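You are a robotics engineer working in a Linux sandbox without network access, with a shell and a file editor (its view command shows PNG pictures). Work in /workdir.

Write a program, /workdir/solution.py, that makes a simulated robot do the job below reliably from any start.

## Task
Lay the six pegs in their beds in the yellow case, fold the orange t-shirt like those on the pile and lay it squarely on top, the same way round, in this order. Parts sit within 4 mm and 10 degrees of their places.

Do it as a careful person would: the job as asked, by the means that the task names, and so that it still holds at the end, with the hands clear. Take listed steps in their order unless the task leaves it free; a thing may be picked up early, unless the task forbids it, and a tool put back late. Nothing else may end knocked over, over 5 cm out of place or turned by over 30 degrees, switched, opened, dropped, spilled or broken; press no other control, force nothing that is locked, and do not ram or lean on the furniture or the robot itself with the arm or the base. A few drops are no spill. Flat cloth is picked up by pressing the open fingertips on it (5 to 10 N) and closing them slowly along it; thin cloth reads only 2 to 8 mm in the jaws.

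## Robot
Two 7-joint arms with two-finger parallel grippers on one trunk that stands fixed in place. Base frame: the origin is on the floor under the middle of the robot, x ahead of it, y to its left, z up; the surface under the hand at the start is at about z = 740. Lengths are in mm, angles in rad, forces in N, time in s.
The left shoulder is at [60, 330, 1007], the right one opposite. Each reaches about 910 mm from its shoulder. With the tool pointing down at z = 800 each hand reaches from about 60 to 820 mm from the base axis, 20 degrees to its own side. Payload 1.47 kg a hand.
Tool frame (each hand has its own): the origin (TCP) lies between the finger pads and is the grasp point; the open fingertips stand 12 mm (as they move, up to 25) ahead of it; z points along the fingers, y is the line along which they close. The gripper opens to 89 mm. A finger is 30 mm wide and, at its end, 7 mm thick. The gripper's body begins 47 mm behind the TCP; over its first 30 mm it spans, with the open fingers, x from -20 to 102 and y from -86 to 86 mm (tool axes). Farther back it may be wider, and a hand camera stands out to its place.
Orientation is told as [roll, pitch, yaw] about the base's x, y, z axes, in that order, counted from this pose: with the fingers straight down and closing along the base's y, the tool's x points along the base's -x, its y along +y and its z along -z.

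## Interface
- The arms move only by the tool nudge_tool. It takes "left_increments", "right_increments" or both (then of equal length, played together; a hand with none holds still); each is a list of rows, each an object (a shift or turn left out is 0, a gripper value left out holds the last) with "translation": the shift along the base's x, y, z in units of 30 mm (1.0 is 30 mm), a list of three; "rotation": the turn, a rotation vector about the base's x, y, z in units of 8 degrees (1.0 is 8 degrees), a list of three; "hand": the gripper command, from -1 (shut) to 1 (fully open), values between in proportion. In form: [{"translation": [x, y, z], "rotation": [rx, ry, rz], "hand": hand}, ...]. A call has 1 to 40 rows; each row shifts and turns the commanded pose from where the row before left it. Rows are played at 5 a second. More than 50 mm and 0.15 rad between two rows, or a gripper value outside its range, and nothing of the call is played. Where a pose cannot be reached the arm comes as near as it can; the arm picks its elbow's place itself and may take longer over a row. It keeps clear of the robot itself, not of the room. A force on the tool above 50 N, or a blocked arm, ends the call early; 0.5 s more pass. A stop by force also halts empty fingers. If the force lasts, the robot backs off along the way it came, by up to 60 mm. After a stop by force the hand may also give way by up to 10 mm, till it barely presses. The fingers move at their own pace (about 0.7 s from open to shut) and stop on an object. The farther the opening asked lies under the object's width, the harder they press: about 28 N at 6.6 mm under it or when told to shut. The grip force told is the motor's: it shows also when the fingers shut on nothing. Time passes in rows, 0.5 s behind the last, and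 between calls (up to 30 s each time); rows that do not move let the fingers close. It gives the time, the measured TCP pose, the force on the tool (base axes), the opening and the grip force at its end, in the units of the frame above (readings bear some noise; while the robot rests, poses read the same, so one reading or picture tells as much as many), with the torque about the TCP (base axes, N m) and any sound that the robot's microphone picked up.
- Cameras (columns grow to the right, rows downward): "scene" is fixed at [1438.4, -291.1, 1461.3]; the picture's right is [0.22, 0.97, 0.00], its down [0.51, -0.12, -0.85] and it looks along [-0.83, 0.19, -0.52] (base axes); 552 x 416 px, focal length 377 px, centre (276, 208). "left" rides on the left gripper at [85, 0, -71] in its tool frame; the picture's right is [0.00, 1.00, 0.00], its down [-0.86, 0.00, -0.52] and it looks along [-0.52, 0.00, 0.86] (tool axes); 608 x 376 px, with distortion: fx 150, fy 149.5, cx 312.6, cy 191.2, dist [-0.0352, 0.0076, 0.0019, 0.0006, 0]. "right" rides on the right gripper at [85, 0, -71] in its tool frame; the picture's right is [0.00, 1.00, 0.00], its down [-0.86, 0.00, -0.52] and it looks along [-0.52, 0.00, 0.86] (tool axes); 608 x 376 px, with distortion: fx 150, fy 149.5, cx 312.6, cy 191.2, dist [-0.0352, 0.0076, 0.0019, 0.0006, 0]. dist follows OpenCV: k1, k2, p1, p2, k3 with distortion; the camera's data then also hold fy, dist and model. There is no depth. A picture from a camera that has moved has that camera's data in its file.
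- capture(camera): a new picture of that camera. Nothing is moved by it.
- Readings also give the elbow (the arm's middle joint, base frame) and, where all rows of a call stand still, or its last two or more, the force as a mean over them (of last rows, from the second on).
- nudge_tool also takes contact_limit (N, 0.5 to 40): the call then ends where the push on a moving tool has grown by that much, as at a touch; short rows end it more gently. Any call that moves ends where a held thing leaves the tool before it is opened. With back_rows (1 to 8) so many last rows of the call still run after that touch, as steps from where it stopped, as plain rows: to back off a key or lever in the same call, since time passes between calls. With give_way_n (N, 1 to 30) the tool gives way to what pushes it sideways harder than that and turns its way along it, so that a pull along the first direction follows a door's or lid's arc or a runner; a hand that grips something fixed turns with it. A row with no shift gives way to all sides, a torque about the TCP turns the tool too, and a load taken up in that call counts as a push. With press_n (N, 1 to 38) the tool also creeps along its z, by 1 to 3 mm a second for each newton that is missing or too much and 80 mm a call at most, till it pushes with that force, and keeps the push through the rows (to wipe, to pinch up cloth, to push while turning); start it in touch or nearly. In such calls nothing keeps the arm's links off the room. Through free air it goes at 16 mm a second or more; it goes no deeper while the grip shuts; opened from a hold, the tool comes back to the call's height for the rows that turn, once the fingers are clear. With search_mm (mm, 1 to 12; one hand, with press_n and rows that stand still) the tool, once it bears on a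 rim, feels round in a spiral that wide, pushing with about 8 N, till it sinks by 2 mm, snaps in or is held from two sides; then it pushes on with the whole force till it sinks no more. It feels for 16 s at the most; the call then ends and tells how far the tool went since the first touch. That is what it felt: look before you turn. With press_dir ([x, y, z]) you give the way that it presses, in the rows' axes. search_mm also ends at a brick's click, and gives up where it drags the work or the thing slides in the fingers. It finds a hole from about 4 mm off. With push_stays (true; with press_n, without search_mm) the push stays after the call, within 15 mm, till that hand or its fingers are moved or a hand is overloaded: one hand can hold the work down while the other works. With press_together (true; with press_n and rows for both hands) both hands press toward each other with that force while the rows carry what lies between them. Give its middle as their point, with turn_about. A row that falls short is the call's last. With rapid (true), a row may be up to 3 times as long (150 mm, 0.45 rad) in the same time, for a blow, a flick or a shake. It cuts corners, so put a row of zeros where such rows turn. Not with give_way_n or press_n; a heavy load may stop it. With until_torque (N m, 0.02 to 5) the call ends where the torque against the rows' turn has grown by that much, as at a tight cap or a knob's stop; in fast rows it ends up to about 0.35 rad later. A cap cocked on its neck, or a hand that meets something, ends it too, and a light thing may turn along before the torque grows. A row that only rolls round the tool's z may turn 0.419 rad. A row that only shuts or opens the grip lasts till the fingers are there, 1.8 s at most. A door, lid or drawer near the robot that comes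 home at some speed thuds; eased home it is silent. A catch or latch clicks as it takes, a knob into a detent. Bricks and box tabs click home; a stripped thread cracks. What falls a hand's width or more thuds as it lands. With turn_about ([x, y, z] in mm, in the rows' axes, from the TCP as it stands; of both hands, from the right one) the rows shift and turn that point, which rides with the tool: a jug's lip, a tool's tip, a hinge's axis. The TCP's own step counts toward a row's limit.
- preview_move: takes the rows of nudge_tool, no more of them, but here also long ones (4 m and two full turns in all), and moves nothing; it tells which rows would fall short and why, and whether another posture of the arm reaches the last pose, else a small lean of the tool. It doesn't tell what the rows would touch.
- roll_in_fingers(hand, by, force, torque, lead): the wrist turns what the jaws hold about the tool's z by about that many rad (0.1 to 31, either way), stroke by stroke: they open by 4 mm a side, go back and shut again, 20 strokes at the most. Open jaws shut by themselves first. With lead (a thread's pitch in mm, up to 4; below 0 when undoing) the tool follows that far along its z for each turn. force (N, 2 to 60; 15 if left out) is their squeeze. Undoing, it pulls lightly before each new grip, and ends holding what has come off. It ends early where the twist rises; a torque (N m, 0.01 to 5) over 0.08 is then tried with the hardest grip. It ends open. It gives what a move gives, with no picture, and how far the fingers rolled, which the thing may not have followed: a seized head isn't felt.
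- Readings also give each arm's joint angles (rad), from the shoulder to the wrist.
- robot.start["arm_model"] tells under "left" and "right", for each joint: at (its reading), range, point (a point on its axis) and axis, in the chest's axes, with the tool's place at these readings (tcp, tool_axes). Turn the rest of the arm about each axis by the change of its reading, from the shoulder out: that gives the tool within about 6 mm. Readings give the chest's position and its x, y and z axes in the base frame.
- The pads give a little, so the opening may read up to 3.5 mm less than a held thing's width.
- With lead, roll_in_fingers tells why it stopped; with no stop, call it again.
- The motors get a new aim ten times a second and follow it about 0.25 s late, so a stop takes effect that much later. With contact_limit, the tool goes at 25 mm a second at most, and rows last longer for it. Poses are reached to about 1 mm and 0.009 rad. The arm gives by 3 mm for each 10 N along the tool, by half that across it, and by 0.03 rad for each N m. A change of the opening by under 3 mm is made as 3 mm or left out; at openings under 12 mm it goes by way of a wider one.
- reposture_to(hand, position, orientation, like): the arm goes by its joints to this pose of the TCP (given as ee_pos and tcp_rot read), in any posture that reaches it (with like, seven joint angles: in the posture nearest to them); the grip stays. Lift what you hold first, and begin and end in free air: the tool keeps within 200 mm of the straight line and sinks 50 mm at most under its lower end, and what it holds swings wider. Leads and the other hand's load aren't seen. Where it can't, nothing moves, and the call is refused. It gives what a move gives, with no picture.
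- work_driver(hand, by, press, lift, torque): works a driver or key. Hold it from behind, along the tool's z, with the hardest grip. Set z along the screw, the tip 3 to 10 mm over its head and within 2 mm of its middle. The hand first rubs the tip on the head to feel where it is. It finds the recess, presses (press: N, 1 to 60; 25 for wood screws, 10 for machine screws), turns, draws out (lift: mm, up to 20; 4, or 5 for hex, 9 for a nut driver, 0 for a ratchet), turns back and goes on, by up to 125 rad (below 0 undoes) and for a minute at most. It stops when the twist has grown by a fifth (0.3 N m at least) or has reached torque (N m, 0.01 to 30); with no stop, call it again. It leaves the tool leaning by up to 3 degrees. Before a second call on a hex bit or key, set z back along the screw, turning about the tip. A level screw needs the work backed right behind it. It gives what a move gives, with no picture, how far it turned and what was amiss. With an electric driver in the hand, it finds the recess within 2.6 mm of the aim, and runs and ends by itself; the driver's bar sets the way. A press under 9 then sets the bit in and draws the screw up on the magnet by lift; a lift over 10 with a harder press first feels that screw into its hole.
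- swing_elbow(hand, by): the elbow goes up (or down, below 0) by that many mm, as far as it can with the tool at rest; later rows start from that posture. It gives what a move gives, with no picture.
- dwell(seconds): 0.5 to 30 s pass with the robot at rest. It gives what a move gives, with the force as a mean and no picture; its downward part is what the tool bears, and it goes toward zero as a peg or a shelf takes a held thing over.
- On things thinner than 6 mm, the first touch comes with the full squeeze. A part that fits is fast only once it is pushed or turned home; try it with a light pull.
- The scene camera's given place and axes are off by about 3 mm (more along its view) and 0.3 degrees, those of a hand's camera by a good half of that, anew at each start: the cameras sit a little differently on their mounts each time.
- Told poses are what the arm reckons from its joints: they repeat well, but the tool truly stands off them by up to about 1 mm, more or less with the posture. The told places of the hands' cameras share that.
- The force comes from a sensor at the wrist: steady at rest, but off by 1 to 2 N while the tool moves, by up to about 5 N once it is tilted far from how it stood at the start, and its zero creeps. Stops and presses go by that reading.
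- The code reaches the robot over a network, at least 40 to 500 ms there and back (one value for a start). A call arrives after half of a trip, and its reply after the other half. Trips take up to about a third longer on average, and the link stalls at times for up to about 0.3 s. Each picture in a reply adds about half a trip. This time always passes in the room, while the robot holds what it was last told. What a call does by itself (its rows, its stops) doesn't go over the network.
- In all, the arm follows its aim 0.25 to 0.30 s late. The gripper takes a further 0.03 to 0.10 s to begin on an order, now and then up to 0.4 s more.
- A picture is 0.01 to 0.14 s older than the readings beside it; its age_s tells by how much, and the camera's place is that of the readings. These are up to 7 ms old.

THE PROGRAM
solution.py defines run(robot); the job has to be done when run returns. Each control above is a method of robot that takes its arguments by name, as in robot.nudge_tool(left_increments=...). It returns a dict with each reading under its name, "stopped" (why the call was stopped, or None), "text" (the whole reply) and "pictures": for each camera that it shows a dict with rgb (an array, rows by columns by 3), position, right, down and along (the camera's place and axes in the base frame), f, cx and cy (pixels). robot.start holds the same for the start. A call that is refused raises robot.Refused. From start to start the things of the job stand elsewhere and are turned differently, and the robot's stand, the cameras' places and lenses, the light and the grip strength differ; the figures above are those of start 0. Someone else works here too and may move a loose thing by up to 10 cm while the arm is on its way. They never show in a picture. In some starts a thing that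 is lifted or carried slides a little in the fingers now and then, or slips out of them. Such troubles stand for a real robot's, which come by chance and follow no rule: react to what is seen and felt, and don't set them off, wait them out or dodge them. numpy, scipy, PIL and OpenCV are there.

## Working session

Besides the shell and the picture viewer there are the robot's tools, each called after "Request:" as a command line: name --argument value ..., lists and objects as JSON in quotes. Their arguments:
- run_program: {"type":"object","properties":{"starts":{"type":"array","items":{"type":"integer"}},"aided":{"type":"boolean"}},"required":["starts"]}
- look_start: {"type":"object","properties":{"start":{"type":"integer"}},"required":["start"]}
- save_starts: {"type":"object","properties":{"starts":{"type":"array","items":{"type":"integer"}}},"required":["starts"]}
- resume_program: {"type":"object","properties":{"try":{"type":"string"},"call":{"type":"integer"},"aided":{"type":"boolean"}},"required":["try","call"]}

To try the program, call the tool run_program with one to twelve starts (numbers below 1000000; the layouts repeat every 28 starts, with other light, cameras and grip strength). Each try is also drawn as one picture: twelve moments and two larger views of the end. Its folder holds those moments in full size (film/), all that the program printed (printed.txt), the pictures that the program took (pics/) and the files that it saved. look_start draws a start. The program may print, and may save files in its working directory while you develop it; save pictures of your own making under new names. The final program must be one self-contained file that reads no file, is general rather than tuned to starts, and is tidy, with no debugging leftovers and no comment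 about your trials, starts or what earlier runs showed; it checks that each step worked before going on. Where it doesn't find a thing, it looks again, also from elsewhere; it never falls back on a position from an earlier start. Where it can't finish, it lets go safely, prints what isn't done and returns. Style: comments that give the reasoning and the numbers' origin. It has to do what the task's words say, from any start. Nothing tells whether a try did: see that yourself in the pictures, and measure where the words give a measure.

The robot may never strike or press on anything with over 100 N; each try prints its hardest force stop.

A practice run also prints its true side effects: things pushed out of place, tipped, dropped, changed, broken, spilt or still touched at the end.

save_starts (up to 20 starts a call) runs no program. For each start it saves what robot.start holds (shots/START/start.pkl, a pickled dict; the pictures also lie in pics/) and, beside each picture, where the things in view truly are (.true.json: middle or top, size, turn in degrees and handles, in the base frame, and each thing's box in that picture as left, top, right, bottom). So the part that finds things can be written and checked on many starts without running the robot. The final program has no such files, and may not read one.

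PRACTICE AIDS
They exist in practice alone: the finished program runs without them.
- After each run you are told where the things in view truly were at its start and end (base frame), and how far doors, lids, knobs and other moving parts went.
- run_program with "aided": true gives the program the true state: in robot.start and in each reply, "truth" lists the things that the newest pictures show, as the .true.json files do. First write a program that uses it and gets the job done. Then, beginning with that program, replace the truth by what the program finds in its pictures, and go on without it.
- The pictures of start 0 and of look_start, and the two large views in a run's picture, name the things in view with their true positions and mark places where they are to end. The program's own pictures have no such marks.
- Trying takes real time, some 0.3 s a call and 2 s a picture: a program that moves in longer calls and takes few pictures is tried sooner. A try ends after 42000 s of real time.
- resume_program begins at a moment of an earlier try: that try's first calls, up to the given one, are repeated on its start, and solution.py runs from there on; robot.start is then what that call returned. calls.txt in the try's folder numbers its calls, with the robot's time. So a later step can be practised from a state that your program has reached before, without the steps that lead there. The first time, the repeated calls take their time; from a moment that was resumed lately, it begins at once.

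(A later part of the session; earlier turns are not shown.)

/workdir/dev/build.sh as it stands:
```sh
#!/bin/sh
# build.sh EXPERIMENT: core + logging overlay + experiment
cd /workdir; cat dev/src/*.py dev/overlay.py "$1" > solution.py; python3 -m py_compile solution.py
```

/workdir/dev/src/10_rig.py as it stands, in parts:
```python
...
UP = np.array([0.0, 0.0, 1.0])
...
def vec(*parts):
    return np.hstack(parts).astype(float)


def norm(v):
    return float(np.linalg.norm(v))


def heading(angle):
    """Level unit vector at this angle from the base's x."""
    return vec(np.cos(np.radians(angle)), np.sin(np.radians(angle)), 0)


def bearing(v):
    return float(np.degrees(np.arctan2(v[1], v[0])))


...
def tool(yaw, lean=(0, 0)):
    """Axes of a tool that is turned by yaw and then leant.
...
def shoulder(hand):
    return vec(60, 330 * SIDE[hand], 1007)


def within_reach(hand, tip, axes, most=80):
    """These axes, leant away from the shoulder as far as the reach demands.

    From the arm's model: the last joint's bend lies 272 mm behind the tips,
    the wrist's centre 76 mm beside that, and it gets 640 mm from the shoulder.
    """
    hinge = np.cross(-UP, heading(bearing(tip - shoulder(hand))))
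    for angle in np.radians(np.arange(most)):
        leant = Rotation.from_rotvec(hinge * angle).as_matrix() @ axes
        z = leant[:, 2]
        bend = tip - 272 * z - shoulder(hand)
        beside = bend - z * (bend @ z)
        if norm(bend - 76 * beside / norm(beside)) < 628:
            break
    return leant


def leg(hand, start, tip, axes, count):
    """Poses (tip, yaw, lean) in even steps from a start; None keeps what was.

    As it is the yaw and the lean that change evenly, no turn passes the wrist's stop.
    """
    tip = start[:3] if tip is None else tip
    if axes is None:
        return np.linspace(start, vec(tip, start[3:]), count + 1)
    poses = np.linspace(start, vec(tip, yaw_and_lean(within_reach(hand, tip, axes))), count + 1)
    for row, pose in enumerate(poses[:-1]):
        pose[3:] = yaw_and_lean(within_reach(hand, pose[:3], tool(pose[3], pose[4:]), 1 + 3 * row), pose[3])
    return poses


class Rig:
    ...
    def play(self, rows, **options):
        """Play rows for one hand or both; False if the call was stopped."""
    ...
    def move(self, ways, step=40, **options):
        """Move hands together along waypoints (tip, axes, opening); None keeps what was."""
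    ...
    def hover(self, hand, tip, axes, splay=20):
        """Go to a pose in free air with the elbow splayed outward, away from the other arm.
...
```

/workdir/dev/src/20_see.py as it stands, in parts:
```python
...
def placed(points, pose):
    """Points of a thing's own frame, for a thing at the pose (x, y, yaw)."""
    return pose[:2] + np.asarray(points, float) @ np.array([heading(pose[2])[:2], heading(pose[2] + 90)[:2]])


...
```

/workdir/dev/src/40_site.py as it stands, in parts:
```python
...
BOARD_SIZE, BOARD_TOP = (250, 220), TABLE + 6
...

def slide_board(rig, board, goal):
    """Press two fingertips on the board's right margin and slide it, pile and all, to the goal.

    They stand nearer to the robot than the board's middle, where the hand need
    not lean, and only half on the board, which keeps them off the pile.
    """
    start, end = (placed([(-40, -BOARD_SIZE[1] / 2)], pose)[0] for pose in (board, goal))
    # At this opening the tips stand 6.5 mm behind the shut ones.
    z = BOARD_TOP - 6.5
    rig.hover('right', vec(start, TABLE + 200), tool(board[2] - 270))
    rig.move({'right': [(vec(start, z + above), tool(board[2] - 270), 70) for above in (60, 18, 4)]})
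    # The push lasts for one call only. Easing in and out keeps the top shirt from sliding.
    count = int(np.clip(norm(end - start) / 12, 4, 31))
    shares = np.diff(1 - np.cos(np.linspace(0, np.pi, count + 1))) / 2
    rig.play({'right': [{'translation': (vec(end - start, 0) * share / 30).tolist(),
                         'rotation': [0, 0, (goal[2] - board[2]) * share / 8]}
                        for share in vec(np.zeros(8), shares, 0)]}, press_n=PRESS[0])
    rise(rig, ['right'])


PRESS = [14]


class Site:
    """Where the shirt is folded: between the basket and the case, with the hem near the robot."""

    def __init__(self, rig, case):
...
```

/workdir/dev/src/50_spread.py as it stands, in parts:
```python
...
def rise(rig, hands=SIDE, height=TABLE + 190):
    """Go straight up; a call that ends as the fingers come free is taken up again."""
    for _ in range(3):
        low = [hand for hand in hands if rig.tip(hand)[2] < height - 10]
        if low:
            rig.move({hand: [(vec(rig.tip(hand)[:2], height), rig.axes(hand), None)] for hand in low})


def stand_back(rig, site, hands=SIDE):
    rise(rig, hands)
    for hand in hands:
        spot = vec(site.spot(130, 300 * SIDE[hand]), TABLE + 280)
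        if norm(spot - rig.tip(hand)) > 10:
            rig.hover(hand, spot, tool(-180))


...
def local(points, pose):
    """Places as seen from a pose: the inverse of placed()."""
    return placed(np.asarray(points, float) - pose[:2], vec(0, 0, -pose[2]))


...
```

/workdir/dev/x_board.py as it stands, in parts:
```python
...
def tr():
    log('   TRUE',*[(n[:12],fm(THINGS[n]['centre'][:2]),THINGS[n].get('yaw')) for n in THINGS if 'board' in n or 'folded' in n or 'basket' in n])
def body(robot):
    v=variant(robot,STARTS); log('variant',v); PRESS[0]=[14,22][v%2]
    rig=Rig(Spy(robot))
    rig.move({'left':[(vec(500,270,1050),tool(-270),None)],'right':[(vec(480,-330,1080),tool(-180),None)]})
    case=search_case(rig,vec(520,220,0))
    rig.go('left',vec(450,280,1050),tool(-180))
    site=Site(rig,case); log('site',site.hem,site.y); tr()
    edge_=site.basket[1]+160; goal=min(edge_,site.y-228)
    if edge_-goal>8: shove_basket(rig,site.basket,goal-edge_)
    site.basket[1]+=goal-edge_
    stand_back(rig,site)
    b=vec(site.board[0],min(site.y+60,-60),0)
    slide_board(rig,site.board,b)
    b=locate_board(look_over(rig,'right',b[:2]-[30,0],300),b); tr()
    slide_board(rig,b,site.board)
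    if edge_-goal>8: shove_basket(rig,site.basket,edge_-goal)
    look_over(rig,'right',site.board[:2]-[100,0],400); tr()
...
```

Request:
run_program --starts '[0,8,17,24,26,12]' --aided true

```text
start 0: the program ran to its end; ended at 90 s after 36 calls; force stops 0; side effects: none; picture: runs/024_start0/film.png
truly, at the start (base frame, mm): yellow peg case middle [520.0, 137.0, 747.0], turned -125.0 degrees; blue storm peg middle [683.0, 114.0, 752.0], turned 89.0 degrees; blue storm peg middle [694.0, 208.0, 752.0], turned 76.0 degrees; blue storm peg middle [727.0, 109.0, 752.0], turned -93.0 degrees; blue storm peg middle [738.0, 203.0, 752.0], turned -103.0 degrees; blue storm peg middle [771.0, 104.0, 752.0], turned 87.0 degrees; blue storm peg middle [782.0, 198.0, 752.0], turned 78.0 degrees; orange t-shirt middle [427.0, -547.0, 778.0], its own corners (two of the hem, then the upper outer ends) [[522.0, -512.0, 747.0], [430.0, -512.0, 745.0], [356.0, -477.0, 748.0], [464.0, -641.0, 745.0]], the middle of its top edge [334.0, -591.0, 755.0], 23% lying open; laundry soap bar middle [530.0, 640.0, 875.0], turned -160.0 degrees; kitchen scale middle [760.0, 720.0, 869.0], turned 0.0 degrees
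truly, at the end (base frame, mm): yellow peg case middle [520.0, 137.0, 747.0], turned -125.0 degrees; blue storm peg middle [683.0, 114.0, 752.0], turned 89.0 degrees; blue storm peg middle [694.0, 208.0, 752.0], turned 76.0 degrees; blue storm peg middle [727.0, 109.0, 752.0], turned -93.0 degrees; blue storm peg middle [738.0, 203.0, 752.0], turned -103.0 degrees; blue storm peg middle [771.0, 104.0, 752.0], turned 87.0 degrees; blue storm peg middle [782.0, 198.0, 752.0], turned 78.0 degrees; orange t-shirt middle [425.0, -541.0, 776.0], its own corners (two of the hem, then the upper outer ends) [[522.0, -507.0, 747.0], [430.0, -504.0, 745.0], [356.0, -469.0, 749.0], [461.0, -635.0, 745.0]], the middle of its top edge [332.0, -582.0, 755.0], 23% lying open; small white clothes basket middle [424.0, -550.0, 785.0], turned 90.0 degrees; folded blue t-shirt middle [688.0, -571.0, 776.0], turned 96.0 degrees; folded green t-shirt middle [684.0, -576.0, 756.0], turned 95.0 degrees; t-shirt pile board middle [684.0, -579.0, 743.0], turned 97.0 degrees; peg tray middle [732.0, 156.0, 746.0], turned 83.0 degrees
truly, parts that move: blue mailer right inner wall turns from 90 (shut) to 0 (open) degrees: 0 at the start, 0 to 0 on the way, 0 at the end; blue mailer right outer wall turns from 90 (shut) to 0 (open) degrees: 0 at the start, 0 to 0 on the way, 0 at the end

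start 8: the program ran to its end; ended at 98 s after 36 calls; force stops 0; side effects: none; picture: runs/024_start8/film.png
truly, at the start (base frame, mm): yellow peg case middle [588.0, 186.0, 747.0], turned 94.0 degrees; blue storm peg middle [720.0, 229.0, 752.0], turned 89.0 degrees; blue storm peg middle [732.0, 323.0, 752.0], turned 76.0 degrees; blue storm peg middle [764.0, 223.0, 752.0], turned -93.0 degrees; blue storm peg middle [776.0, 317.0, 752.0], turned -103.0 degrees; blue storm peg middle [808.0, 218.0, 752.0], turned 87.0 degrees; blue storm peg middle [820.0, 311.0, 752.0], turned 78.0 degrees; orange t-shirt middle [471.0, -420.0, 778.0], its own corners (two of the hem, then the upper outer ends) [[568.0, -391.0, 747.0], [476.0, -385.0, 745.0], [404.0, -346.0, 748.0], [502.0, -516.0, 745.0]], the middle of its top edge [375.0, -458.0, 755.0], 23% lying open; laundry soap bar middle [580.0, 740.0, 875.0], turned -160.0 degrees; small white clothes basket middle [469.0, -431.0, 785.0], turned 88.0 degrees
truly, at the end (base frame, mm): yellow peg case middle [588.0, 186.0, 747.0], turned 94.0 degrees; blue storm peg middle [720.0, 229.0, 752.0], turned 89.0 degrees; blue storm peg middle [732.0, 323.0, 752.0], turned 76.0 degrees; blue storm peg middle [764.0, 223.0, 752.0], turned -93.0 degrees; blue storm peg middle [776.0, 317.0, 752.0], turned -103.0 degrees; blue storm peg middle [808.0, 218.0, 752.0], turned 87.0 degrees; blue storm peg middle [820.0, 311.0, 752.0], turned 78.0 degrees; orange t-shirt middle [472.0, -415.0, 776.0], its own corners (two of the hem, then the upper outer ends) [[570.0, -381.0, 747.0], [478.0, -378.0, 745.0], [404.0, -342.0, 749.0], [507.0, -509.0, 745.0]], the middle of its top edge [379.0, -455.0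, 755.0], 23% lying open; small white clothes basket middle [472.0, -425.0, 785.0], turned 90.0 degrees; folded blue t-shirt middle [742.0, -459.0, 776.0], turned 91.0 degrees; folded green t-shirt middle [738.0, -461.0, 756.0], turned 89.0 degrees; t-shirt pile board middle [738.0, -476.0, 743.0], turned 92.0 degrees; peg tray middle [770.0, 270.0, 746.0], turned 83.0 degrees

start 17: the program ran to its end; ended at 66 s after 26 calls; force stops 0; side effects: none; picture: runs/024_start17/film.png
truly, at the start (base frame, mm): yellow peg case middle [531.0, 293.0, 747.0], turned -19.0 degrees; blue storm peg middle [722.0, 209.0, 752.0], turned 97.0 degrees; blue storm peg middle [721.0, 303.0, 752.0], turned 84.0 degrees; blue storm peg middle [766.0, 209.0, 752.0], turned -85.0 degrees; blue storm peg middle [765.0, 303.0, 752.0], turned -95.0 degrees; blue storm peg middle [810.0, 209.0, 752.0], turned 95.0 degrees; blue storm peg middle [809.0, 304.0, 752.0], turned 86.0 degrees; orange t-shirt middle [481.0, -450.0, 778.0], its own corners (two of the hem, then the upper outer ends) [[578.0, -418.0, 747.0], [486.0, -414.0, 745.0], [413.0, -377.0, 748.0], [516.0, -545.0, 745.0]], the middle of its top edge [387.0, -490.0, 755.0], 23% lying open; peg tray middle [765.0, 256.0, 746.0], turned 91.0 degrees; small white clothes basket middle [480.0, -460.0, 785.0], turned 90.0 degrees
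truly, at the end (base frame, mm): yellow peg case middle [531.0, 293.0, 747.0], turned -19.0 degrees; blue storm peg middle [722.0, 209.0, 752.0], turned 97.0 degrees; blue storm peg middle [721.0, 303.0, 752.0], turned 84.0 degrees; blue storm peg middle [766.0, 209.0, 752.0], turned -85.0 degrees; blue storm peg middle [765.0, 303.0, 752.0], turned -95.0 degrees; blue storm peg middle [810.0, 209.0, 752.0], turned 95.0 degrees; blue storm peg middle [809.0, 304.0, 752.0], turned 86.0 degrees; orange t-shirt middle [481.0, -450.0, 778.0], its own corners (two of the hem, then the upper outer ends) [[578.0, -418.0, 747.0], [486.0, -414.0, 745.0], [413.0, -377.0, 748.0], [516.0, -545.0, 745.0]], the middle of its top edge [387.0, -490.0, 755.0], 23% lying open; small white clothes basket middle [480.0, -460.0, 785.0], turned 90.0 degrees; folded blue t-shirt middle [753.0, -413.0, 776.0], turned 88.0 degrees; folded green t-shirt middle [749.0, -413.0, 756.0], turned 86.0 degrees; t-shirt pile board middle [746.0, -421.0, 743.0], turned 88.0 degrees; peg tray middle [765.0, 256.0, 746.0], turned 91.0 degrees

start 24: the program ran to its end; ended at 94 s after 36 calls; force stops 0; side effects: none; picture: runs/024_start24/film.png
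truly, at the start (base frame, mm): yellow peg case middle [509.0, 132.0, 747.0], turned 78.0 degrees; blue storm peg middle [675.0, 120.0, 752.0], turned 98.0 degrees; blue storm peg middle [672.0, 214.0, 752.0], turned 85.0 degrees; blue storm peg middle [719.0, 121.0, 752.0], turned -84.0 degrees; blue storm peg middle [716.0, 215.0, 752.0], turned -94.0 degrees; blue storm peg middle [763.0, 123.0, 752.0], turned 96.0 degrees; blue storm peg middle [760.0, 217.0, 752.0], turned 87.0 degrees; orange t-shirt middle [432.0, -549.0, 778.0], its own corners (two of the hem, then the upper outer ends) [[528.0, -518.0, 747.0], [436.0, -514.0, 745.0], [363.0, -477.0, 748.0], [466.0, -645.0, 745.0]], the middle of its top edge [337.0, -590.0, 755.0], 23% lying open; laundry soap bar middle [530.0, 640.0, 875.0], turned -160.0 degrees; kitchen scale middle [760.0, 720.0, 869.0], turned 0.0 degrees; kitchen scale tare button middle [815.0, 634.0, 879.0], slid to -0.0 (shut 0.0, open 2.0)
truly, at the end (base frame, mm): yellow peg case middle [509.0, 132.0, 747.0], turned 78.0 degrees; blue storm peg middle [675.0, 120.0, 752.0], turned 98.0 degrees; blue storm peg middle [672.0, 214.0, 752.0], turned 85.0 degrees; blue storm peg middle [719.0, 121.0, 752.0], turned -84.0 degrees; blue storm peg middle [716.0, 215.0, 752.0], turned -94.0 degrees; blue storm peg middle [763.0, 123.0, 752.0], turned 96.0 degrees; blue storm peg middle [760.0, 217.0, 752.0], turned 87.0 degrees; orange t-shirt middle [431.0, -546.0, 776.0], its own corners (two of the hem, then the upper outer ends) [[529.0, -513.0, 747.0], [437.0, -510.0, 745.0], [363.0, -474.0, 748.0], [466.0, -641.0, 745.0]], the middle of its top edge [338.0, -587.0, 755.0], 23% lying open; small white clothes basket middle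 [430.0, -557.0, 785.0], turned 90.0 degrees; folded blue t-shirt middle [676.0, -564.0, 776.0], turned 92.0 degrees; folded green t-shirt middle [672.0, -565.0, 756.0], turned 91.0 degrees; t-shirt pile board middle [673.0, -570.0, 743.0], turned 92.0 degrees; peg tray middle [717.0, 168.0, 746.0], turned 92.0 degrees
truly, parts that move: kitchen scale tare button slides from 0 (shut) to 2 (open) mm: -0 at the start, -0 to -0 on the way, -0 at the end; blue mailer right front ear turns from 90 (shut) to 0 (open) degrees: -0 at the start, -0 to -0 on the way, -0 at the end; blue mailer front wall turns from 90 (shut) to 0 (open) degrees: 0 at the start, 0 to 0 on the way, 0 at the end

start 26: the program ran to its end; ended at 81 s after 35 calls; force stops 0; side effects: none; picture: runs/024_start26/film.png
truly, at the start (base frame, mm): yellow peg case middle [473.0, 308.0, 747.0], turned -122.0 degrees; blue storm peg middle [641.0, 328.0, 752.0], turned 96.0 degrees; blue storm peg middle [641.0, 422.0, 752.0], turned 83.0 degrees; blue storm peg middle [685.0, 328.0, 752.0], turned -86.0 degrees; blue storm peg middle [685.0, 422.0, 752.0], turned -96.0 degrees; blue storm peg middle [729.0, 328.0, 752.0], turned 94.0 degrees; blue storm peg middle [729.0, 422.0, 752.0], turned 85.0 degrees; orange t-shirt middle [382.0, -354.0, 778.0], its own corners (two of the hem, then the upper outer ends) [[479.0, -322.0, 747.0], [387.0, -318.0, 745.0], [314.0, -281.0, 748.0], [417.0, -449.0, 745.0]], the middle of its top edge [288.0, -394.0, 755.0], 23% lying open; small white clothes basket middle [381.0, -364.0, 785.0], turned 90.0 degrees
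truly, at the end (base frame, mm): yellow peg case middle [473.0, 308.0, 747.0], turned -122.0 degrees; blue storm peg middle [641.0, 328.0, 752.0], turned 96.0 degrees; blue storm peg middle [641.0, 422.0, 752.0], turned 83.0 degrees; blue storm peg middle [685.0, 328.0, 752.0], turned -86.0 degrees; blue storm peg middle [685.0, 422.0, 752.0], turned -96.0 degrees; blue storm peg middle [729.0, 328.0, 752.0], turned 94.0 degrees; blue storm peg middle [729.0, 422.0, 752.0], turned 85.0 degrees; orange t-shirt middle [382.0, -347.0, 777.0], its own corners (two of the hem, then the upper outer ends) [[480.0, -314.0, 747.0], [388.0, -311.0, 745.0], [314.0, -275.0, 748.0], [417.0, -442.0, 745.0]], the middle of its top edge [289.0, -388.0, 755.0], 23% lying open; small white clothes basket middle [382.0, -358.0, 785.0], turned 90.0 degrees; folded blue t-shirt middle [636.0, -385.0, 776.0], turned 94.0 degrees; folded green t-shirt middle [633.0, -389.0, 756.0], turned 94.0 degrees; t-shirt pile board middle [634.0, -392.0, 743.0], turned 96.0 degrees; peg tray middle [685.0, 375.0, 746.0], turned 90.0 degrees
truly, parts that move: blue mailer right front ear turns from 90 (shut) to 0 (open) degrees: -0 at the start, -0 to -0 on the way, -0 at the end; blue mailer front wall turns from 90 (shut) to 0 (open) degrees: 0 at the start, 0 to 0 on the way, 0 at the end

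start 12: the program ran to its end; ended at 89 s after 35 calls; force stops 0; side effects: none; picture: runs/024_start12/film.png
truly, at the start (base frame, mm): yellow peg case middle [489.0, 119.0, 747.0], turned 140.0 degrees; blue storm peg middle [695.0, 100.0, 752.0], turned 99.0 degrees; blue storm peg middle [691.0, 194.0, 752.0], turned 86.0 degrees; blue storm peg middle [739.0, 102.0, 752.0], turned -83.0 degrees; blue storm peg middle [735.0, 196.0, 752.0], turned -93.0 degrees; blue storm peg middle [783.0, 104.0, 752.0], turned 97.0 degrees; blue storm peg middle [779.0, 198.0, 752.0], turned 88.0 degrees; orange t-shirt middle [420.0, -550.0, 778.0], its own corners (two of the hem, then the upper outer ends) [[518.0, -523.0, 747.0], [426.0, -515.0, 745.0], [355.0, -475.0, 748.0], [449.0, -647.0, 745.0]], the middle of its top edge [324.0, -586.0, 755.0], 23% lying open; laundry soap bar middle [530.0, 640.0, 875.0], turned -160.0 degrees; kitchen scale middle [760.0, 720.0, 869.0], turned 0.0 degrees; kitchen scale tare button middle [815.0, 634.0, 879.0], slid to -0.0 (shut 0.0, open 2.0); small white clothes basket middle [418.0, -561.0, 785.0], turned 87.0 degrees
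truly, at the end (base frame, mm): yellow peg case middle [489.0, 119.0, 747.0], turned 140.0 degrees; blue storm peg middle [695.0, 100.0, 752.0], turned 99.0 degrees; blue storm peg middle [691.0, 194.0, 752.0], turned 86.0 degrees; blue storm peg middle [739.0, 102.0, 752.0], turned -83.0 degrees; blue storm peg middle [735.0, 196.0, 752.0], turned -93.0 degrees; blue storm peg middle [783.0, 104.0, 752.0], turned 97.0 degrees; blue storm peg middle [779.0, 198.0, 752.0], turned 88.0 degrees; orange t-shirt middle [424.0, -547.0, 777.0], its own corners (two of the hem, then the upper outer ends) [[521.0, -514.0, 747.0], [429.0, -511.0, 745.0], [355.0, -475.0, 748.0], [459.0, -642.0, 745.0]], the middle of its top edge [330.0, -588.0, 755.0], 23% lying open; small white clothes basket middle [422.0, -558.0, 785.0], turned 90.0 degrees; folded blue t-shirt middle [684.0, -552.0, 776.0], turned 98.0 degrees; folded green t-shirt middle [680.0, -553.0, 756.0], turned 97.0 degrees; t-shirt pile board middle [680.0, -552.0, 743.0], turned 98.0 degrees; peg tray middle [737.0, 149.0, 746.0], turned 93.0 degrees
truly, parts that move: kitchen scale tare button slides from 0 (shut) to 2 (open) mm: -0 at the start, -0 to -0 on the way, -0 at the end; blue mailer left front ear turns from 90 (shut) to 0 (open) degrees: -0 at the start, -0 to -0 on the way, -0 at the end; blue mailer front wall turns from 90 (shut) to 0 (open) degrees: 0 at the start, 0 to 0 on the way, 0 at the end
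```

```bash
cd /workdir; for s in 0 8 17 24 26 12; do echo == $s; grep -E "variant|TRUE|slide_board|locate_board|rise|Setback|Error|SHORT" runs/024_start$s/log.txt | cut -c1-200; done
```

```text
== 0
variant 0
    locate_board [700.3, -585.1, -3.1]
   TRUE ('small white ', [426, -558], 92.0) ('folded blue ', [704, -592], 88.0) ('folded green', [701, -588], 86.0) ('t-shirt pile', [700, -589], 87.0)
#19 slide_board t=42.3 r=6 R=[654, -692, 768] w70.1 g0 [0, 0, 0] 
#20 slide_board t=51.0 r=48 R=[665, -266, 765] w68.8 g5 [0, -7, 14] 
#21 rise t=52.2 r=5 R=[660, -260, 831] w69.6 g0 [0, 0, 0] row 3 (right hand): the held thing left the tool
    SHORT right [666, -267, 930] [-6, 7, -124]
#22 rise t=53.7 r=4 R=[660, -260, 954] w69.6 g0 [0, 1, -1] 
    locate_board [709.7, -160.6, -2.2]
   TRUE ('small white ', [424, -601], 90.0) ('folded blue ', [712, -157], 87.0) ('folded green', [709, -159], 86.0) ('t-shirt pile', [708, -165], 88.0) ('folded blue ', [689, 35], 91.0) ('folded grey 
#26 slide_board t=61.7 r=5 R=[666, -270, 768] w69.6 g0 [0, 0, 0] 
#27 slide_board t=70.4 r=44 R=[659, -692, 764] w70.1 g6 [0, 5, 14] 
#28 rise t=72.8 r=7 R=[652, -693, 940] w70.1 g0 [0, 0, 0] 
    SHORT right [660, -692, 930] [-6, -1, -15]
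#29 rise t=74.5 r=4 R=[653, -694, 957] w70.1 g0 [0, 0, 0] 
   TRUE ('small white ', [424, -550], 90.0) ('folded blue ', [688, -571], 96.0) ('folded green', [684, -576], 95.0) ('t-shirt pile', [684, -579], 97.0) ('folded blue ', [689, 35], 91.0) ('folded grey 
== 8
variant 3
    locate_board [739.7, -488.2, -1.6]
   TRUE ('small white ', [469, -431], 88.0) ('folded blue ', [747, -494], 89.0) ('folded green', [743, -489], 88.0) ('t-shirt pile', [743, -491], 88.0)
#19 slide_board t=47.0 r=5 R=[697, -596, 769] w70.0 g0 [0, 0, 0] 
#20 slide_board t=55.9 r=47 R=[708, -179, 733] w75.6 g6 [1, -11, 22] 
#21 rise t=57.4 r=8 R=[700, -170, 809] w70.0 g0 [0, 0, 0] row 3 (right hand): the held thing left the tool
    SHORT right [708, -178, 930] [-8, 9, -146]
#22 rise t=59.2 r=4 R=[700, -170, 956] w69.6 g0 [0, 0, 0] 
    locate_board [746.4, -80.1, -3.5]
   TRUE ('small white ', [472, -505], 90.0) ('folded blue ', [752, -66], 85.0) ('folded green', [749, -67], 84.0) ('t-shirt pile', [747, -81], 87.0)
#26 slide_board t=67.8 r=5 R=[699, -187, 770] w69.6 g0 [0, 0, 0] 
#27 slide_board t=77.2 r=47 R=[700, -595, 744] w75.9 g4 [0, 1, 8] 
#28 rise t=78.8 r=6 R=[696, -596, 817] w68.9 g0 [0, 0, 0] row 3 (right hand): the held thing left the tool
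    SHORT right [700, -595, 930] [-4, -1, -138]
#29 rise t=80.4 r=4 R=[695, -596, 955] w68.9 g0 [0, -1, -1] 
   TRUE ('small white ', [472, -425], 90.0) ('folded blue ', [742, -459], 91.0) ('folded green', [738, -461], 89.0) ('t-shirt pile', [738, -476], 92.0)
== 17
variant 5
    locate_board [750.5, -441.0, -2.7]
   TRUE ('small white ', [480, -460], 90.0) ('folded blue ', [755, -444], 88.0) ('folded green', [751, -440], 87.0) ('t-shirt pile', [750, -441], 87.0)
#14 slide_board t=28.6 r=5 R=[706, -549, 769] w70.0 g0 [0, 0, 0] 
#15 slide_board t=37.4 r=53 R=[716, -174, 737] w79.9 g6 [0, -5, 14] 
#16 rise t=38.6 r=6 R=[710, -170, 797] w71.3 g1 [0, 0, 0] row 3 (right hand): the held thing left the tool
    SHORT right [717, -174, 930] [-6, 3, -158]
#17 rise t=40.2 r=4 R=[710, -170, 954] w70.0 g0 [0, 0, 0] 
    locate_board [746.6, -72.0, 0.3]
   TRUE ('small white ', [480, -460], 90.0) ('folded blue ', [752, -65], 89.0) ('folded green', [747, -66], 88.0) ('t-shirt pile', [745, -72], 90.0)
#21 slide_board t=48.6 r=6 R=[706, -181, 768] w70.0 g0 [0, 0, 0] 
#22 slide_board t=57.2 r=45 R=[712, -542, 722] w88.8 g4 [2, 8, 17] 
#23 rise t=58.8 r=7 R=[704, -549, 774] w70.4 g0 [0, 0, 0] row 2 (right hand): the held thing left the tool
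    SHORT right [712, -542, 930] [-7, -7, -181]
#24 rise t=61.3 r=5 R=[703, -548, 954] w70.0 g0 [0, 0, 0] 
   TRUE ('small white ', [480, -460], 90.0) ('folded blue ', [753, -413], 88.0) ('folded green', [749, -413], 86.0) ('t-shirt pile', [746, -421], 88.0)
== 24
variant 7
    locate_board [680.2, -590.3, 0.1]
   TRUE ('small white ', [430, -560], 90.0) ('folded blue ', [690, -593], 91.0) ('folded green', [685, -589], 89.0) ('t-shirt pile', [685, -590], 90.0)
#19 slide_board t=44.5 r=5 R=[640, -701, 769] w70.0 g0 [0, 0, 0] 
#20 slide_board t=53.3 r=53 R=[648, -271, 733] w78.4 g5 [1, -7, 20] 
#21 rise t=54.4 r=6 R=[639, -266, 794] w71.6 g0 [0, 0, 0] row 3 (right hand): the held thing left the tool
    SHORT right [648, -271, 930] [-9, 5, -161]
#22 rise t=57.0 r=8 R=[639, -265, 954] w70.0 g0 [0, 0, 0] 
    locate_board [688.2, -170.5, -2.4]
   TRUE ('small white ', [430, -606], 90.0) ('folded blue ', [695, -162], 87.0) ('folded green', [692, -163], 85.0) ('t-shirt pile', [690, -170], 88.0)
#26 slide_board t=66.2 r=7 R=[644, -279, 769] w70.0 g0 [0, 0, 0] 
#27 slide_board t=74.9 r=50 R=[648, -696, 721] w91.2 g6 [2, 9, 21] 
#28 rise t=76.2 r=6 R=[640, -701, 767] w71.2 g0 [0, 0, 0] row 2 (right hand): the held thing left the tool
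    SHORT right [648, -696, 930] [-8, -5, -188]
#29 rise t=77.9 r=4 R=[639, -700, 955] w70.0 g0 [0, -1, 0] 
   TRUE ('small white ', [430, -557], 90.0) ('folded blue ', [676, -564], 92.0) ('folded green', [672, -565], 91.0) ('t-shirt pile', [673, -570], 92.0)
== 26
variant 10
    locate_board [646.1, -398.4, -3.5]
   TRUE ('small white ', [381, -364], 90.0) ('folded blue ', [654, -402], 87.0) ('folded green', [651, -397], 86.0) ('t-shirt pile', [650, -399], 86.0) ('folded blue ', [639, 235], 91.0) ('folded grey
#19 slide_board t=38.0 r=4 R=[599, -506, 768] w69.9 g0 [0, 0, 0] 
#20 slide_board t=45.9 r=48 R=[612, -174, 764] w69.3 g5 [-1, -6, 15] 
#21 rise t=47.6 r=6 R=[606, -170, 945] w69.9 g0 [0, 0, 0] 
    SHORT right [612, -174, 930] [-6, 4, -10]
#22 rise t=48.4 r=2 R=[606, -170, 956] w69.9 g0 [0, 0, 0] 
    locate_board [666.4, -74.2, -7.4]
   TRUE ('small white ', [383, -414], 90.0) ('folded blue ', [672, -69], 81.0) ('folded green', [669, -70], 80.0) ('t-shirt pile', [668, -75], 83.0) ('folded blue ', [639, 235], 91.0) ('folded grey ',
#26 slide_board t=56.3 r=5 R=[612, -178, 769] w69.9 g0 [0, 0, 0] 
#27 slide_board t=64.1 r=42 R=[604, -508, 764] w68.7 g6 [0, -1, 13] 
#28 rise t=66.0 r=5 R=[599, -506, 946] w70.5 g0 [0, 0, 0] 
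    SHORT right [604, -508, 930] [-5, 2, -9]
   TRUE ('small white ', [382, -358], 90.0) ('folded blue ', [636, -385], 94.0) ('folded green', [633, -389], 94.0) ('t-shirt pile', [634, -392], 96.0) ('folded blue ', [639, 235], 91.0) ('folded grey
== 12
variant 4
    locate_board [691.9, -568.1, -3.5]
   TRUE ('small white ', [418, -561], 87.0) ('folded blue ', [700, -570], 87.0) ('folded green', [697, -566], 86.0) ('t-shirt pile', [696, -567], 87.0)
#19 slide_board t=42.6 r=5 R=[645, -675, 768] w70.1 g0 [0, 0, 0] 
#20 slide_board t=51.3 r=44 R=[656, -240, 763] w70.1 g5 [0, 2, 13] 
#21 rise t=53.0 r=5 R=[651, -244, 943] w70.4 g0 [0, 0, 0] 
    SHORT right [657, -239, 930] [-6, -4, -12]
#22 rise t=54.0 r=2 R=[651, -243, 956] w70.4 g0 [0, 0, 0] 
    locate_board [708.9, -137.9, -6.1]
   TRUE ('small white ', [420, -584], 89.0) ('folded blue ', [716, -138], 84.0) ('folded green', [714, -135], 83.0) ('t-shirt pile', [712, -137], 84.0) ('folded blue ', [689, 35], 91.0) ('folded grey 
#26 slide_board t=62.1 r=5 R=[656, -243, 768] w69.6 g0 [0, 0, 0] 
#27 slide_board t=71.3 r=49 R=[646, -677, 757] w74.9 g3 [-1, 0, 6] 
#28 rise t=73.0 r=5 R=[643, -675, 947] w70.1 g0 [0, 0, -2] 
    SHORT right [646, -677, 930] [-2, 2, -8]
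   TRUE ('small white ', [422, -558], 90.0) ('folded blue ', [684, -552], 98.0) ('folded green', [680, -553], 97.0) ('t-shirt pile', [680, -552], 98.0) ('folded blue ', [689, 35], 91.0) ('folded grey 
```

```bash
cd /workdir; python3 - <<'E'
p='dev/src/10_rig.py'; s=open(p).read()
a=s.index("def within_reach"); b=s.index("def leg(")
s=s[:a]+'''def reaches(hand, tip, axes):
    """Whether the arm gets there, with 12 mm to spare.

    From the arm's model: the last joint's bend lies 272 mm behind the tips,
    the wrist's centre 76 mm beside that, and it gets 640 mm from the shoulder.
    """
    z = axes[:, 2]
    bend = tip - 272 * z - shoulder(hand)
    beside = bend - z * (bend @ z)
    return norm(bend - 76 * beside / norm(beside)) < 628


def within_reach(hand, tip, axes, most=80):
    """These axes, leant away from the shoulder as far as the reach demands."""
    hinge = np.cross(-UP, heading(bearing(tip - shoulder(hand))))
    for angle in np.radians(np.arange(most)):
        leant = Rotation.from_rotvec(hinge * angle).as_matrix() @ axes
        if reaches(hand, tip, leant):
            break
    return leant


'''+s[b:]
open(p,'w').write(s)
p='dev/src/40_site.py'; s=open(p).read()
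a=s.index("def slide_board"); b=s.index("PRESS = ")
s=s[:a]+'''def slide_board(rig, board, goal):
    """Press the shut fingertips on the board's leading margin and tow it, pile and all, along y.

    A towed thing turns till its middle trails the fingers, so they stand where
    that leaves it turned like the goal. Should they slip, it is away from the pile.
    """
    way = local([board[:2]], goal)[0] * -1
    side, arm = np.sign(way[1]), BOARD_SIZE[1] / 2 - 2
    spot = (np.clip(arm * way[0] / abs(way[1]), -30, 30), side * arm)
    start, end = (vec(placed([spot], pose)[0], BOARD_TOP) for pose in (board, goal))
    # Only a lean along the margin keeps the hand off the pile.
    for lean in range(0, 40, 3):
        axes = tool(-180 + 90 * side, (lean, 0))
        if reaches('right', start, axes) and reaches('right', end, axes):
            break
    rig.hover('right', start + 200 * UP, axes)
    rig.move({'right': [(start + above * UP, axes, 0) for above in (70, 18, 5)]})
    # The push lasts for one call only. Easing in and out keeps the top shirt from sliding.
    count = int(np.clip(norm(end - start) / 12, 6, 31))
    shares = vec(np.zeros(8), np.diff(1 - np.cos(np.linspace(0, np.pi, count + 1))) / 2, 0)
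    rig.play({'right': [{'translation': ((end - start) * share / 30).tolist()} for share in shares]},
             press_n=PRESS[0], press_dir=[0, 0, -1])
    rise(rig, ['right'])


'''+s[b:]
open(p,'w').write(s)
p='dev/x_board.py'; s=open(p).read()
s=s.replace("[14,22][v%2]","[12,20][v%2]").replace("    stand_back(rig,site)\n","    stand_back(rig,site); rig.hover('left',vec(400,330,1050),tool(-180))\n")
s=s.replace("for n in THINGS if 'board' in n or 'folded' in n or 'basket' in n","for n in ('t-shirt pile board','folded green t-shirt','folded blue t-shirt') if n in THINGS")
open(p,'w').write(s)
E
sh dev/build.sh dev/x_board.py
```

```text
(no output)
```

Request:
run_program --starts '[0,8,17,26]' --aided true

```text
start 0: the program ran to its end; ended at 91 s after 37 calls; force stops 0; side effects: none; picture: runs/025_start0/film.png
truly, at the start (base frame, mm): yellow peg case middle [520.0, 137.0, 747.0], turned -125.0 degrees; blue storm peg middle [683.0, 114.0, 752.0], turned 89.0 degrees; blue storm peg middle [694.0, 208.0, 752.0], turned 76.0 degrees; blue storm peg middle [727.0, 109.0, 752.0], turned -93.0 degrees; blue storm peg middle [738.0, 203.0, 752.0], turned -103.0 degrees; blue storm peg middle [771.0, 104.0, 752.0], turned 87.0 degrees; blue storm peg middle [782.0, 198.0, 752.0], turned 78.0 degrees; orange t-shirt middle [427.0, -547.0, 778.0], its own corners (two of the hem, then the upper outer ends) [[522.0, -512.0, 747.0], [430.0, -512.0, 745.0], [356.0, -477.0, 748.0], [464.0, -641.0, 745.0]], the middle of its top edge [334.0, -591.0, 755.0], 23% lying open; laundry soap bar middle [530.0, 640.0, 875.0], turned -160.0 degrees; kitchen scale middle [760.0, 720.0, 869.0], turned 0.0 degrees
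truly, at the end (base frame, mm): yellow peg case middle [520.0, 137.0, 747.0], turned -125.0 degrees; blue storm peg middle [683.0, 114.0, 752.0], turned 89.0 degrees; blue storm peg middle [694.0, 208.0, 752.0], turned 76.0 degrees; blue storm peg middle [727.0, 109.0, 752.0], turned -93.0 degrees; blue storm peg middle [738.0, 203.0, 752.0], turned -103.0 degrees; blue storm peg middle [771.0, 104.0, 752.0], turned 87.0 degrees; blue storm peg middle [782.0, 198.0, 752.0], turned 78.0 degrees; orange t-shirt middle [424.0, -539.0, 776.0], its own corners (two of the hem, then the upper outer ends) [[521.0, -505.0, 747.0], [429.0, -503.0, 745.0], [356.0, -467.0, 748.0], [459.0, -633.0, 745.0]], the middle of its top edge [330.0, -580.0, 755.0], 23% lying open; small white clothes basket middle [423.0, -550.0, 785.0], turned 90.0 degrees; folded blue t-shirt middle [681.0, -588.0, 776.0], turned 101.0 degrees; folded green t-shirt middle [677.0, -590.0, 756.0], turned 99.0 degrees; t-shirt pile board middle [677.0, -589.0, 743.0], turned 100.0 degrees; laundry soap bar middle [530.0, 640.0, 875.0], turned -160.0 degrees
truly, parts that move: blue mailer right front ear turns from 90 (shut) to 0 (open) degrees: -0 at the start, -0 to -0 on the way, -0 at the end

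start 8: the program ran to its end; ended at 64 s after 25 calls; force stops 0; side effects: line tee basket was pushed out of place; picture: runs/025_start8/film.png
truly, at the start (base frame, mm): yellow peg case middle [588.0, 186.0, 747.0], turned 94.0 degrees; blue storm peg middle [720.0, 229.0, 752.0], turned 89.0 degrees; blue storm peg middle [732.0, 323.0, 752.0], turned 76.0 degrees; blue storm peg middle [764.0, 223.0, 752.0], turned -93.0 degrees; blue storm peg middle [776.0, 317.0, 752.0], turned -103.0 degrees; blue storm peg middle [808.0, 218.0, 752.0], turned 87.0 degrees; blue storm peg middle [820.0, 311.0, 752.0], turned 78.0 degrees; orange t-shirt middle [471.0, -420.0, 778.0], its own corners (two of the hem, then the upper outer ends) [[568.0, -391.0, 747.0], [476.0, -385.0, 745.0], [404.0, -346.0, 748.0], [502.0, -516.0, 745.0]], the middle of its top edge [375.0, -458.0, 755.0], 23% lying open; laundry soap bar middle [580.0, 740.0, 875.0], turned -160.0 degrees; small white clothes basket middle [469.0, -431.0, 785.0], turned 88.0 degrees
truly, at the end (base frame, mm): yellow peg case middle [588.0, 186.0, 747.0], turned 94.0 degrees; blue storm peg middle [720.0, 229.0, 752.0], turned 89.0 degrees; blue storm peg middle [732.0, 323.0, 752.0], turned 76.0 degrees; blue storm peg middle [764.0, 223.0, 752.0], turned -93.0 degrees; blue storm peg middle [776.0, 317.0, 752.0], turned -103.0 degrees; blue storm peg middle [808.0, 218.0, 752.0], turned 87.0 degrees; blue storm peg middle [820.0, 311.0, 752.0], turned 78.0 degrees; orange t-shirt middle [473.0, -494.0, 777.0], its own corners (two of the hem, then the upper outer ends) [[570.0, -461.0, 747.0], [478.0, -458.0, 745.0], [405.0, -422.0, 748.0], [508.0, -589.0, 745.0]], the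 middle of its top edge [379.0, -535.0, 755.0], 23% lying open; folded blue t-shirt middle [717.0, -67.0, 776.0], turned 68.0 degrees; folded green t-shirt middle [720.0, -61.0, 756.0], turned 66.0 degrees; t-shirt pile board middle [716.0, -62.0, 743.0], turned 69.0 degrees; peg tray middle [770.0, 270.0, 746.0], turned 83.0 degrees

start 17: the program ran to its end; ended at 48 s after 20 calls; force stops 0; side effects: none; picture: runs/025_start17/film.png
truly, at the start (base frame, mm): yellow peg case middle [531.0, 293.0, 747.0], turned -19.0 degrees; blue storm peg middle [722.0, 209.0, 752.0], turned 97.0 degrees; blue storm peg middle [721.0, 303.0, 752.0], turned 84.0 degrees; blue storm peg middle [766.0, 209.0, 752.0], turned -85.0 degrees; blue storm peg middle [765.0, 303.0, 752.0], turned -95.0 degrees; blue storm peg middle [810.0, 209.0, 752.0], turned 95.0 degrees; blue storm peg middle [809.0, 304.0, 752.0], turned 86.0 degrees; orange t-shirt middle [481.0, -450.0, 778.0], its own corners (two of the hem, then the upper outer ends) [[578.0, -418.0, 747.0], [486.0, -414.0, 745.0], [413.0, -377.0, 748.0], [516.0, -545.0, 745.0]], the middle of its top edge [387.0, -490.0, 755.0], 23% lying open; peg tray middle [765.0, 256.0, 746.0], turned 91.0 degrees; small white clothes basket middle [480.0, -460.0, 785.0], turned 90.0 degrees
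truly, at the end (base frame, mm): yellow peg case middle [531.0, 293.0, 747.0], turned -19.0 degrees; blue storm peg middle [722.0, 209.0, 752.0], turned 97.0 degrees; blue storm peg middle [721.0, 303.0, 752.0], turned 84.0 degrees; blue storm peg middle [766.0, 209.0, 752.0], turned -85.0 degrees; blue storm peg middle [765.0, 303.0, 752.0], turned -95.0 degrees; blue storm peg middle [810.0, 209.0, 752.0], turned 95.0 degrees; blue storm peg middle [809.0, 304.0, 752.0], turned 86.0 degrees; orange t-shirt middle [480.0, -449.0, 778.0], its own corners (two of the hem, then the upper outer ends) [[577.0, -416.0, 747.0], [485.0, -413.0, 745.0], [411.0, -377.0, 748.0], [515.0, -544.0, 745.0]], the middle of its top edge [386.0, -490.0, 755.0], 23% lying open; folded blue t-shirt middle [719.0, -66.0, 776.0], turned 67.0 degrees; folded green t-shirt middle [721.0, -58.0, 756.0], turned 65.0 degrees; t-shirt pile board middle [716.0, -55.0, 743.0], turned 66.0 degrees; peg tray middle [765.0, 256.0, 746.0], turned 91.0 degrees

start 26: the program ran to its end; ended at 86 s after 37 calls; force stops 0; side effects: none; picture: runs/025_start26/film.png
truly, at the start (base frame, mm): yellow peg case middle [473.0, 308.0, 747.0], turned -122.0 degrees; blue storm peg middle [641.0, 328.0, 752.0], turned 96.0 degrees; blue storm peg middle [641.0, 422.0, 752.0], turned 83.0 degrees; blue storm peg middle [685.0, 328.0, 752.0], turned -86.0 degrees; blue storm peg middle [685.0, 422.0, 752.0], turned -96.0 degrees; blue storm peg middle [729.0, 328.0, 752.0], turned 94.0 degrees; blue storm peg middle [729.0, 422.0, 752.0], turned 85.0 degrees; orange t-shirt middle [382.0, -354.0, 778.0], its own corners (two of the hem, then the upper outer ends) [[479.0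, -322.0, 747.0], [387.0, -318.0, 745.0], [314.0, -281.0, 748.0], [417.0, -449.0, 745.0]], the middle of its top edge [288.0, -394.0, 755.0], 23% lying open; small white clothes basket middle [381.0, -364.0, 785.0], turned 90.0 degrees
truly, at the end (base frame, mm): yellow peg case middle [473.0, 308.0, 747.0], turned -122.0 degrees; blue storm peg middle [641.0, 328.0, 752.0], turned 96.0 degrees; blue storm peg middle [641.0, 422.0, 752.0], turned 83.0 degrees; blue storm peg middle [685.0, 328.0, 752.0], turned -86.0 degrees; blue storm peg middle [685.0, 422.0, 752.0], turned -96.0 degrees; blue storm peg middle [729.0, 328.0, 752.0], turned 94.0 degrees; blue storm peg middle [729.0, 422.0, 752.0], turned 85.0 degrees; orange t-shirt middle [381.0, -347.0, 777.0], its own corners (two of the hem, then the upper outer ends) [[478.0, -314.0, 747.0], [386.0, -311.0, 745.0], [313.0, -275.0, 748.0], [416.0, -442.0, 745.0]], the middle of its top edge [288.0, -388.0, 755.0], 23% lying open; small white clothes basket middle [380.0, -359.0, 785.0], turned 90.0 degrees; folded blue t-shirt middle [638.0, -391.0, 776.0], turned 97.0 degrees; folded green t-shirt middle [634.0, -390.0, 756.0], turned 96.0 degrees; t-shirt pile board middle [633.0, -388.0, 743.0], turned 96.0 degrees; peg tray middle [685.0, 375.0, 746.0], turned 90.0 degrees
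truly, parts that move: blue mailer front wall turns from 90 (shut) to 0 (open) degrees: 0 at the start, 0 to 0 on the way, 0 at the end; blue mailer right front ear turns from 90 (shut) to 0 (open) degrees: -0 at the start, -0 to -0 on the way, -0 at the end
```

```bash
cd /workdir; for s in 0 8 17 26; do echo == $s; grep -E "variant|TRUE|slide_board|rise|Setback|Error|SHORT|REFUSED" runs/025_start$s/log.txt | cut -c1-200; done
```

```text
== 0
variant 0
   TRUE ('t-shirt pile', [700, -589], 87.0) ('folded green', [701, -588], 86.0) ('folded blue ', [704, -592], 88.0)
#20 slide_board t=42.5 r=7 R=[705, -477, 775] w0.0 g23 [0, 1, 0] 
#21 slide_board t=51.2 r=46 R=[703, -42, 771] w0.0 g23 [1, -1, 11] 
#22 rise t=53.6 r=9 R=[697, -42, 943] w0.0 g23 [0, 0, 0] 
    SHORT right [704, -42, 930] [-4, 1, -11]
#23 rise t=55.3 r=3 R=[698, -43, 955] w0.0 g23 [0, 0, 0] 
   TRUE ('t-shirt pile', [729, -154], 102.0) ('folded green', [730, -156], 101.0) ('folded blue ', [734, -156], 102.0)
#27 slide_board t=63.1 r=4 R=[747, -255, 775] w0.0 g22 [0, 0, 0] 
#28 slide_board t=71.8 r=47 R=[692, -693, 771] w0.0 g22 [-1, 2, 13] 
#29 rise t=74.2 r=10 R=[688, -691, 941] w0.0 g22 [0, 0, 0] 
    SHORT right [696, -694, 930] [-3, 1, -13]
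#30 rise t=75.9 r=5 R=[687, -691, 956] w0.0 g22 [0, 0, 0] 
   TRUE ('t-shirt pile', [677, -589], 100.0) ('folded green', [677, -590], 99.0) ('folded blue ', [681, -588], 101.0)
== 8
variant 3
   TRUE ('t-shirt pile', [743, -491], 88.0) ('folded green', [743, -489], 88.0) ('folded blue ', [747, -494], 89.0)
#20 slide_board t=46.9 r=5 R=[733, -381, 774] w0.0 g22 [-1, 0, 0] 
#21 slide_board t=55.7 r=64 R=[737, 47, 770] w0.0 g22 [-2, -6, 20] 
#22 rise t=58.4 r=7 R=[730, 48, 930] w0.0 g23 [-1, 0, 0] 
    SHORT right [747, 47, 930] [-7, 1, -23]
#23 rise t=60.2 r=4 R=[729, 48, 955] w0.0 g23 [-1, 0, 0] 
    raise Setback("the pile's board is not in view")
<run_path>.Setback: the pile's board is not in view
== 17
variant 5
   TRUE ('t-shirt pile', [750, -441], 87.0) ('folded green', [751, -440], 87.0) ('folded blue ', [755, -444], 88.0)
#15 slide_board t=32.2 r=7 R=[745, -332, 773] w0.0 g18 [0, 0, 0] 
#16 slide_board t=41.0 r=67 R=[746, 50, 770] w0.0 g18 [-2, -3, 20] 
#17 rise t=43.0 r=7 R=[740, 47, 930] w0.0 g19 [0, 0, 0] 
    SHORT right [757, 50, 930] [-6, -2, -22]
#18 rise t=44.1 r=3 R=[740, 48, 952] w0.0 g19 [0, 0, 0] 
    raise Setback("the pile's board is not in view")
<run_path>.Setback: the pile's board is not in view
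== 26
variant 10
   TRUE ('t-shirt pile', [650, -399], 86.0) ('folded green', [651, -397], 86.0) ('folded blue ', [654, -402], 87.0)
#20 slide_board t=40.0 r=4 R=[652, -291, 776] w0.0 g23 [0, 0, 0] 
#21 slide_board t=48.0 r=57 R=[651, 44, 770] w0.0 g22 [0, -6, 11] 
#22 rise t=50.5 r=8 R=[643, 47, 945] w0.0 g23 [0, 0, 0] 
    SHORT right [651, 44, 930] [-6, 4, -10]
#23 rise t=51.5 r=2 R=[643, 47, 955] w0.0 g22 [0, 0, 0] 
   TRUE ('t-shirt pile', [638, -65], 80.0) ('folded green', [640, -63], 79.0) ('folded blue ', [642, -68], 80.0)
#27 slide_board t=60.4 r=5 R=[626, -172, 777] w0.0 g20 [0, 0, 0] 
#28 slide_board t=68.2 r=47 R=[654, -506, 770] w0.0 g22 [-1, 1, 12] 
#29 rise t=69.9 r=5 R=[649, -506, 945] w0.0 g20 [0, 0, 0] 
    SHORT right [654, -506, 930] [-5, 0, -10]
#30 rise t=70.8 r=2 R=[649, -506, 956] w0.0 g20 [0, 0, 0] 
   TRUE ('t-shirt pile', [633, -388], 96.0) ('folded green', [634, -390], 96.0) ('folded blue ', [638, -391], 97.0)
```

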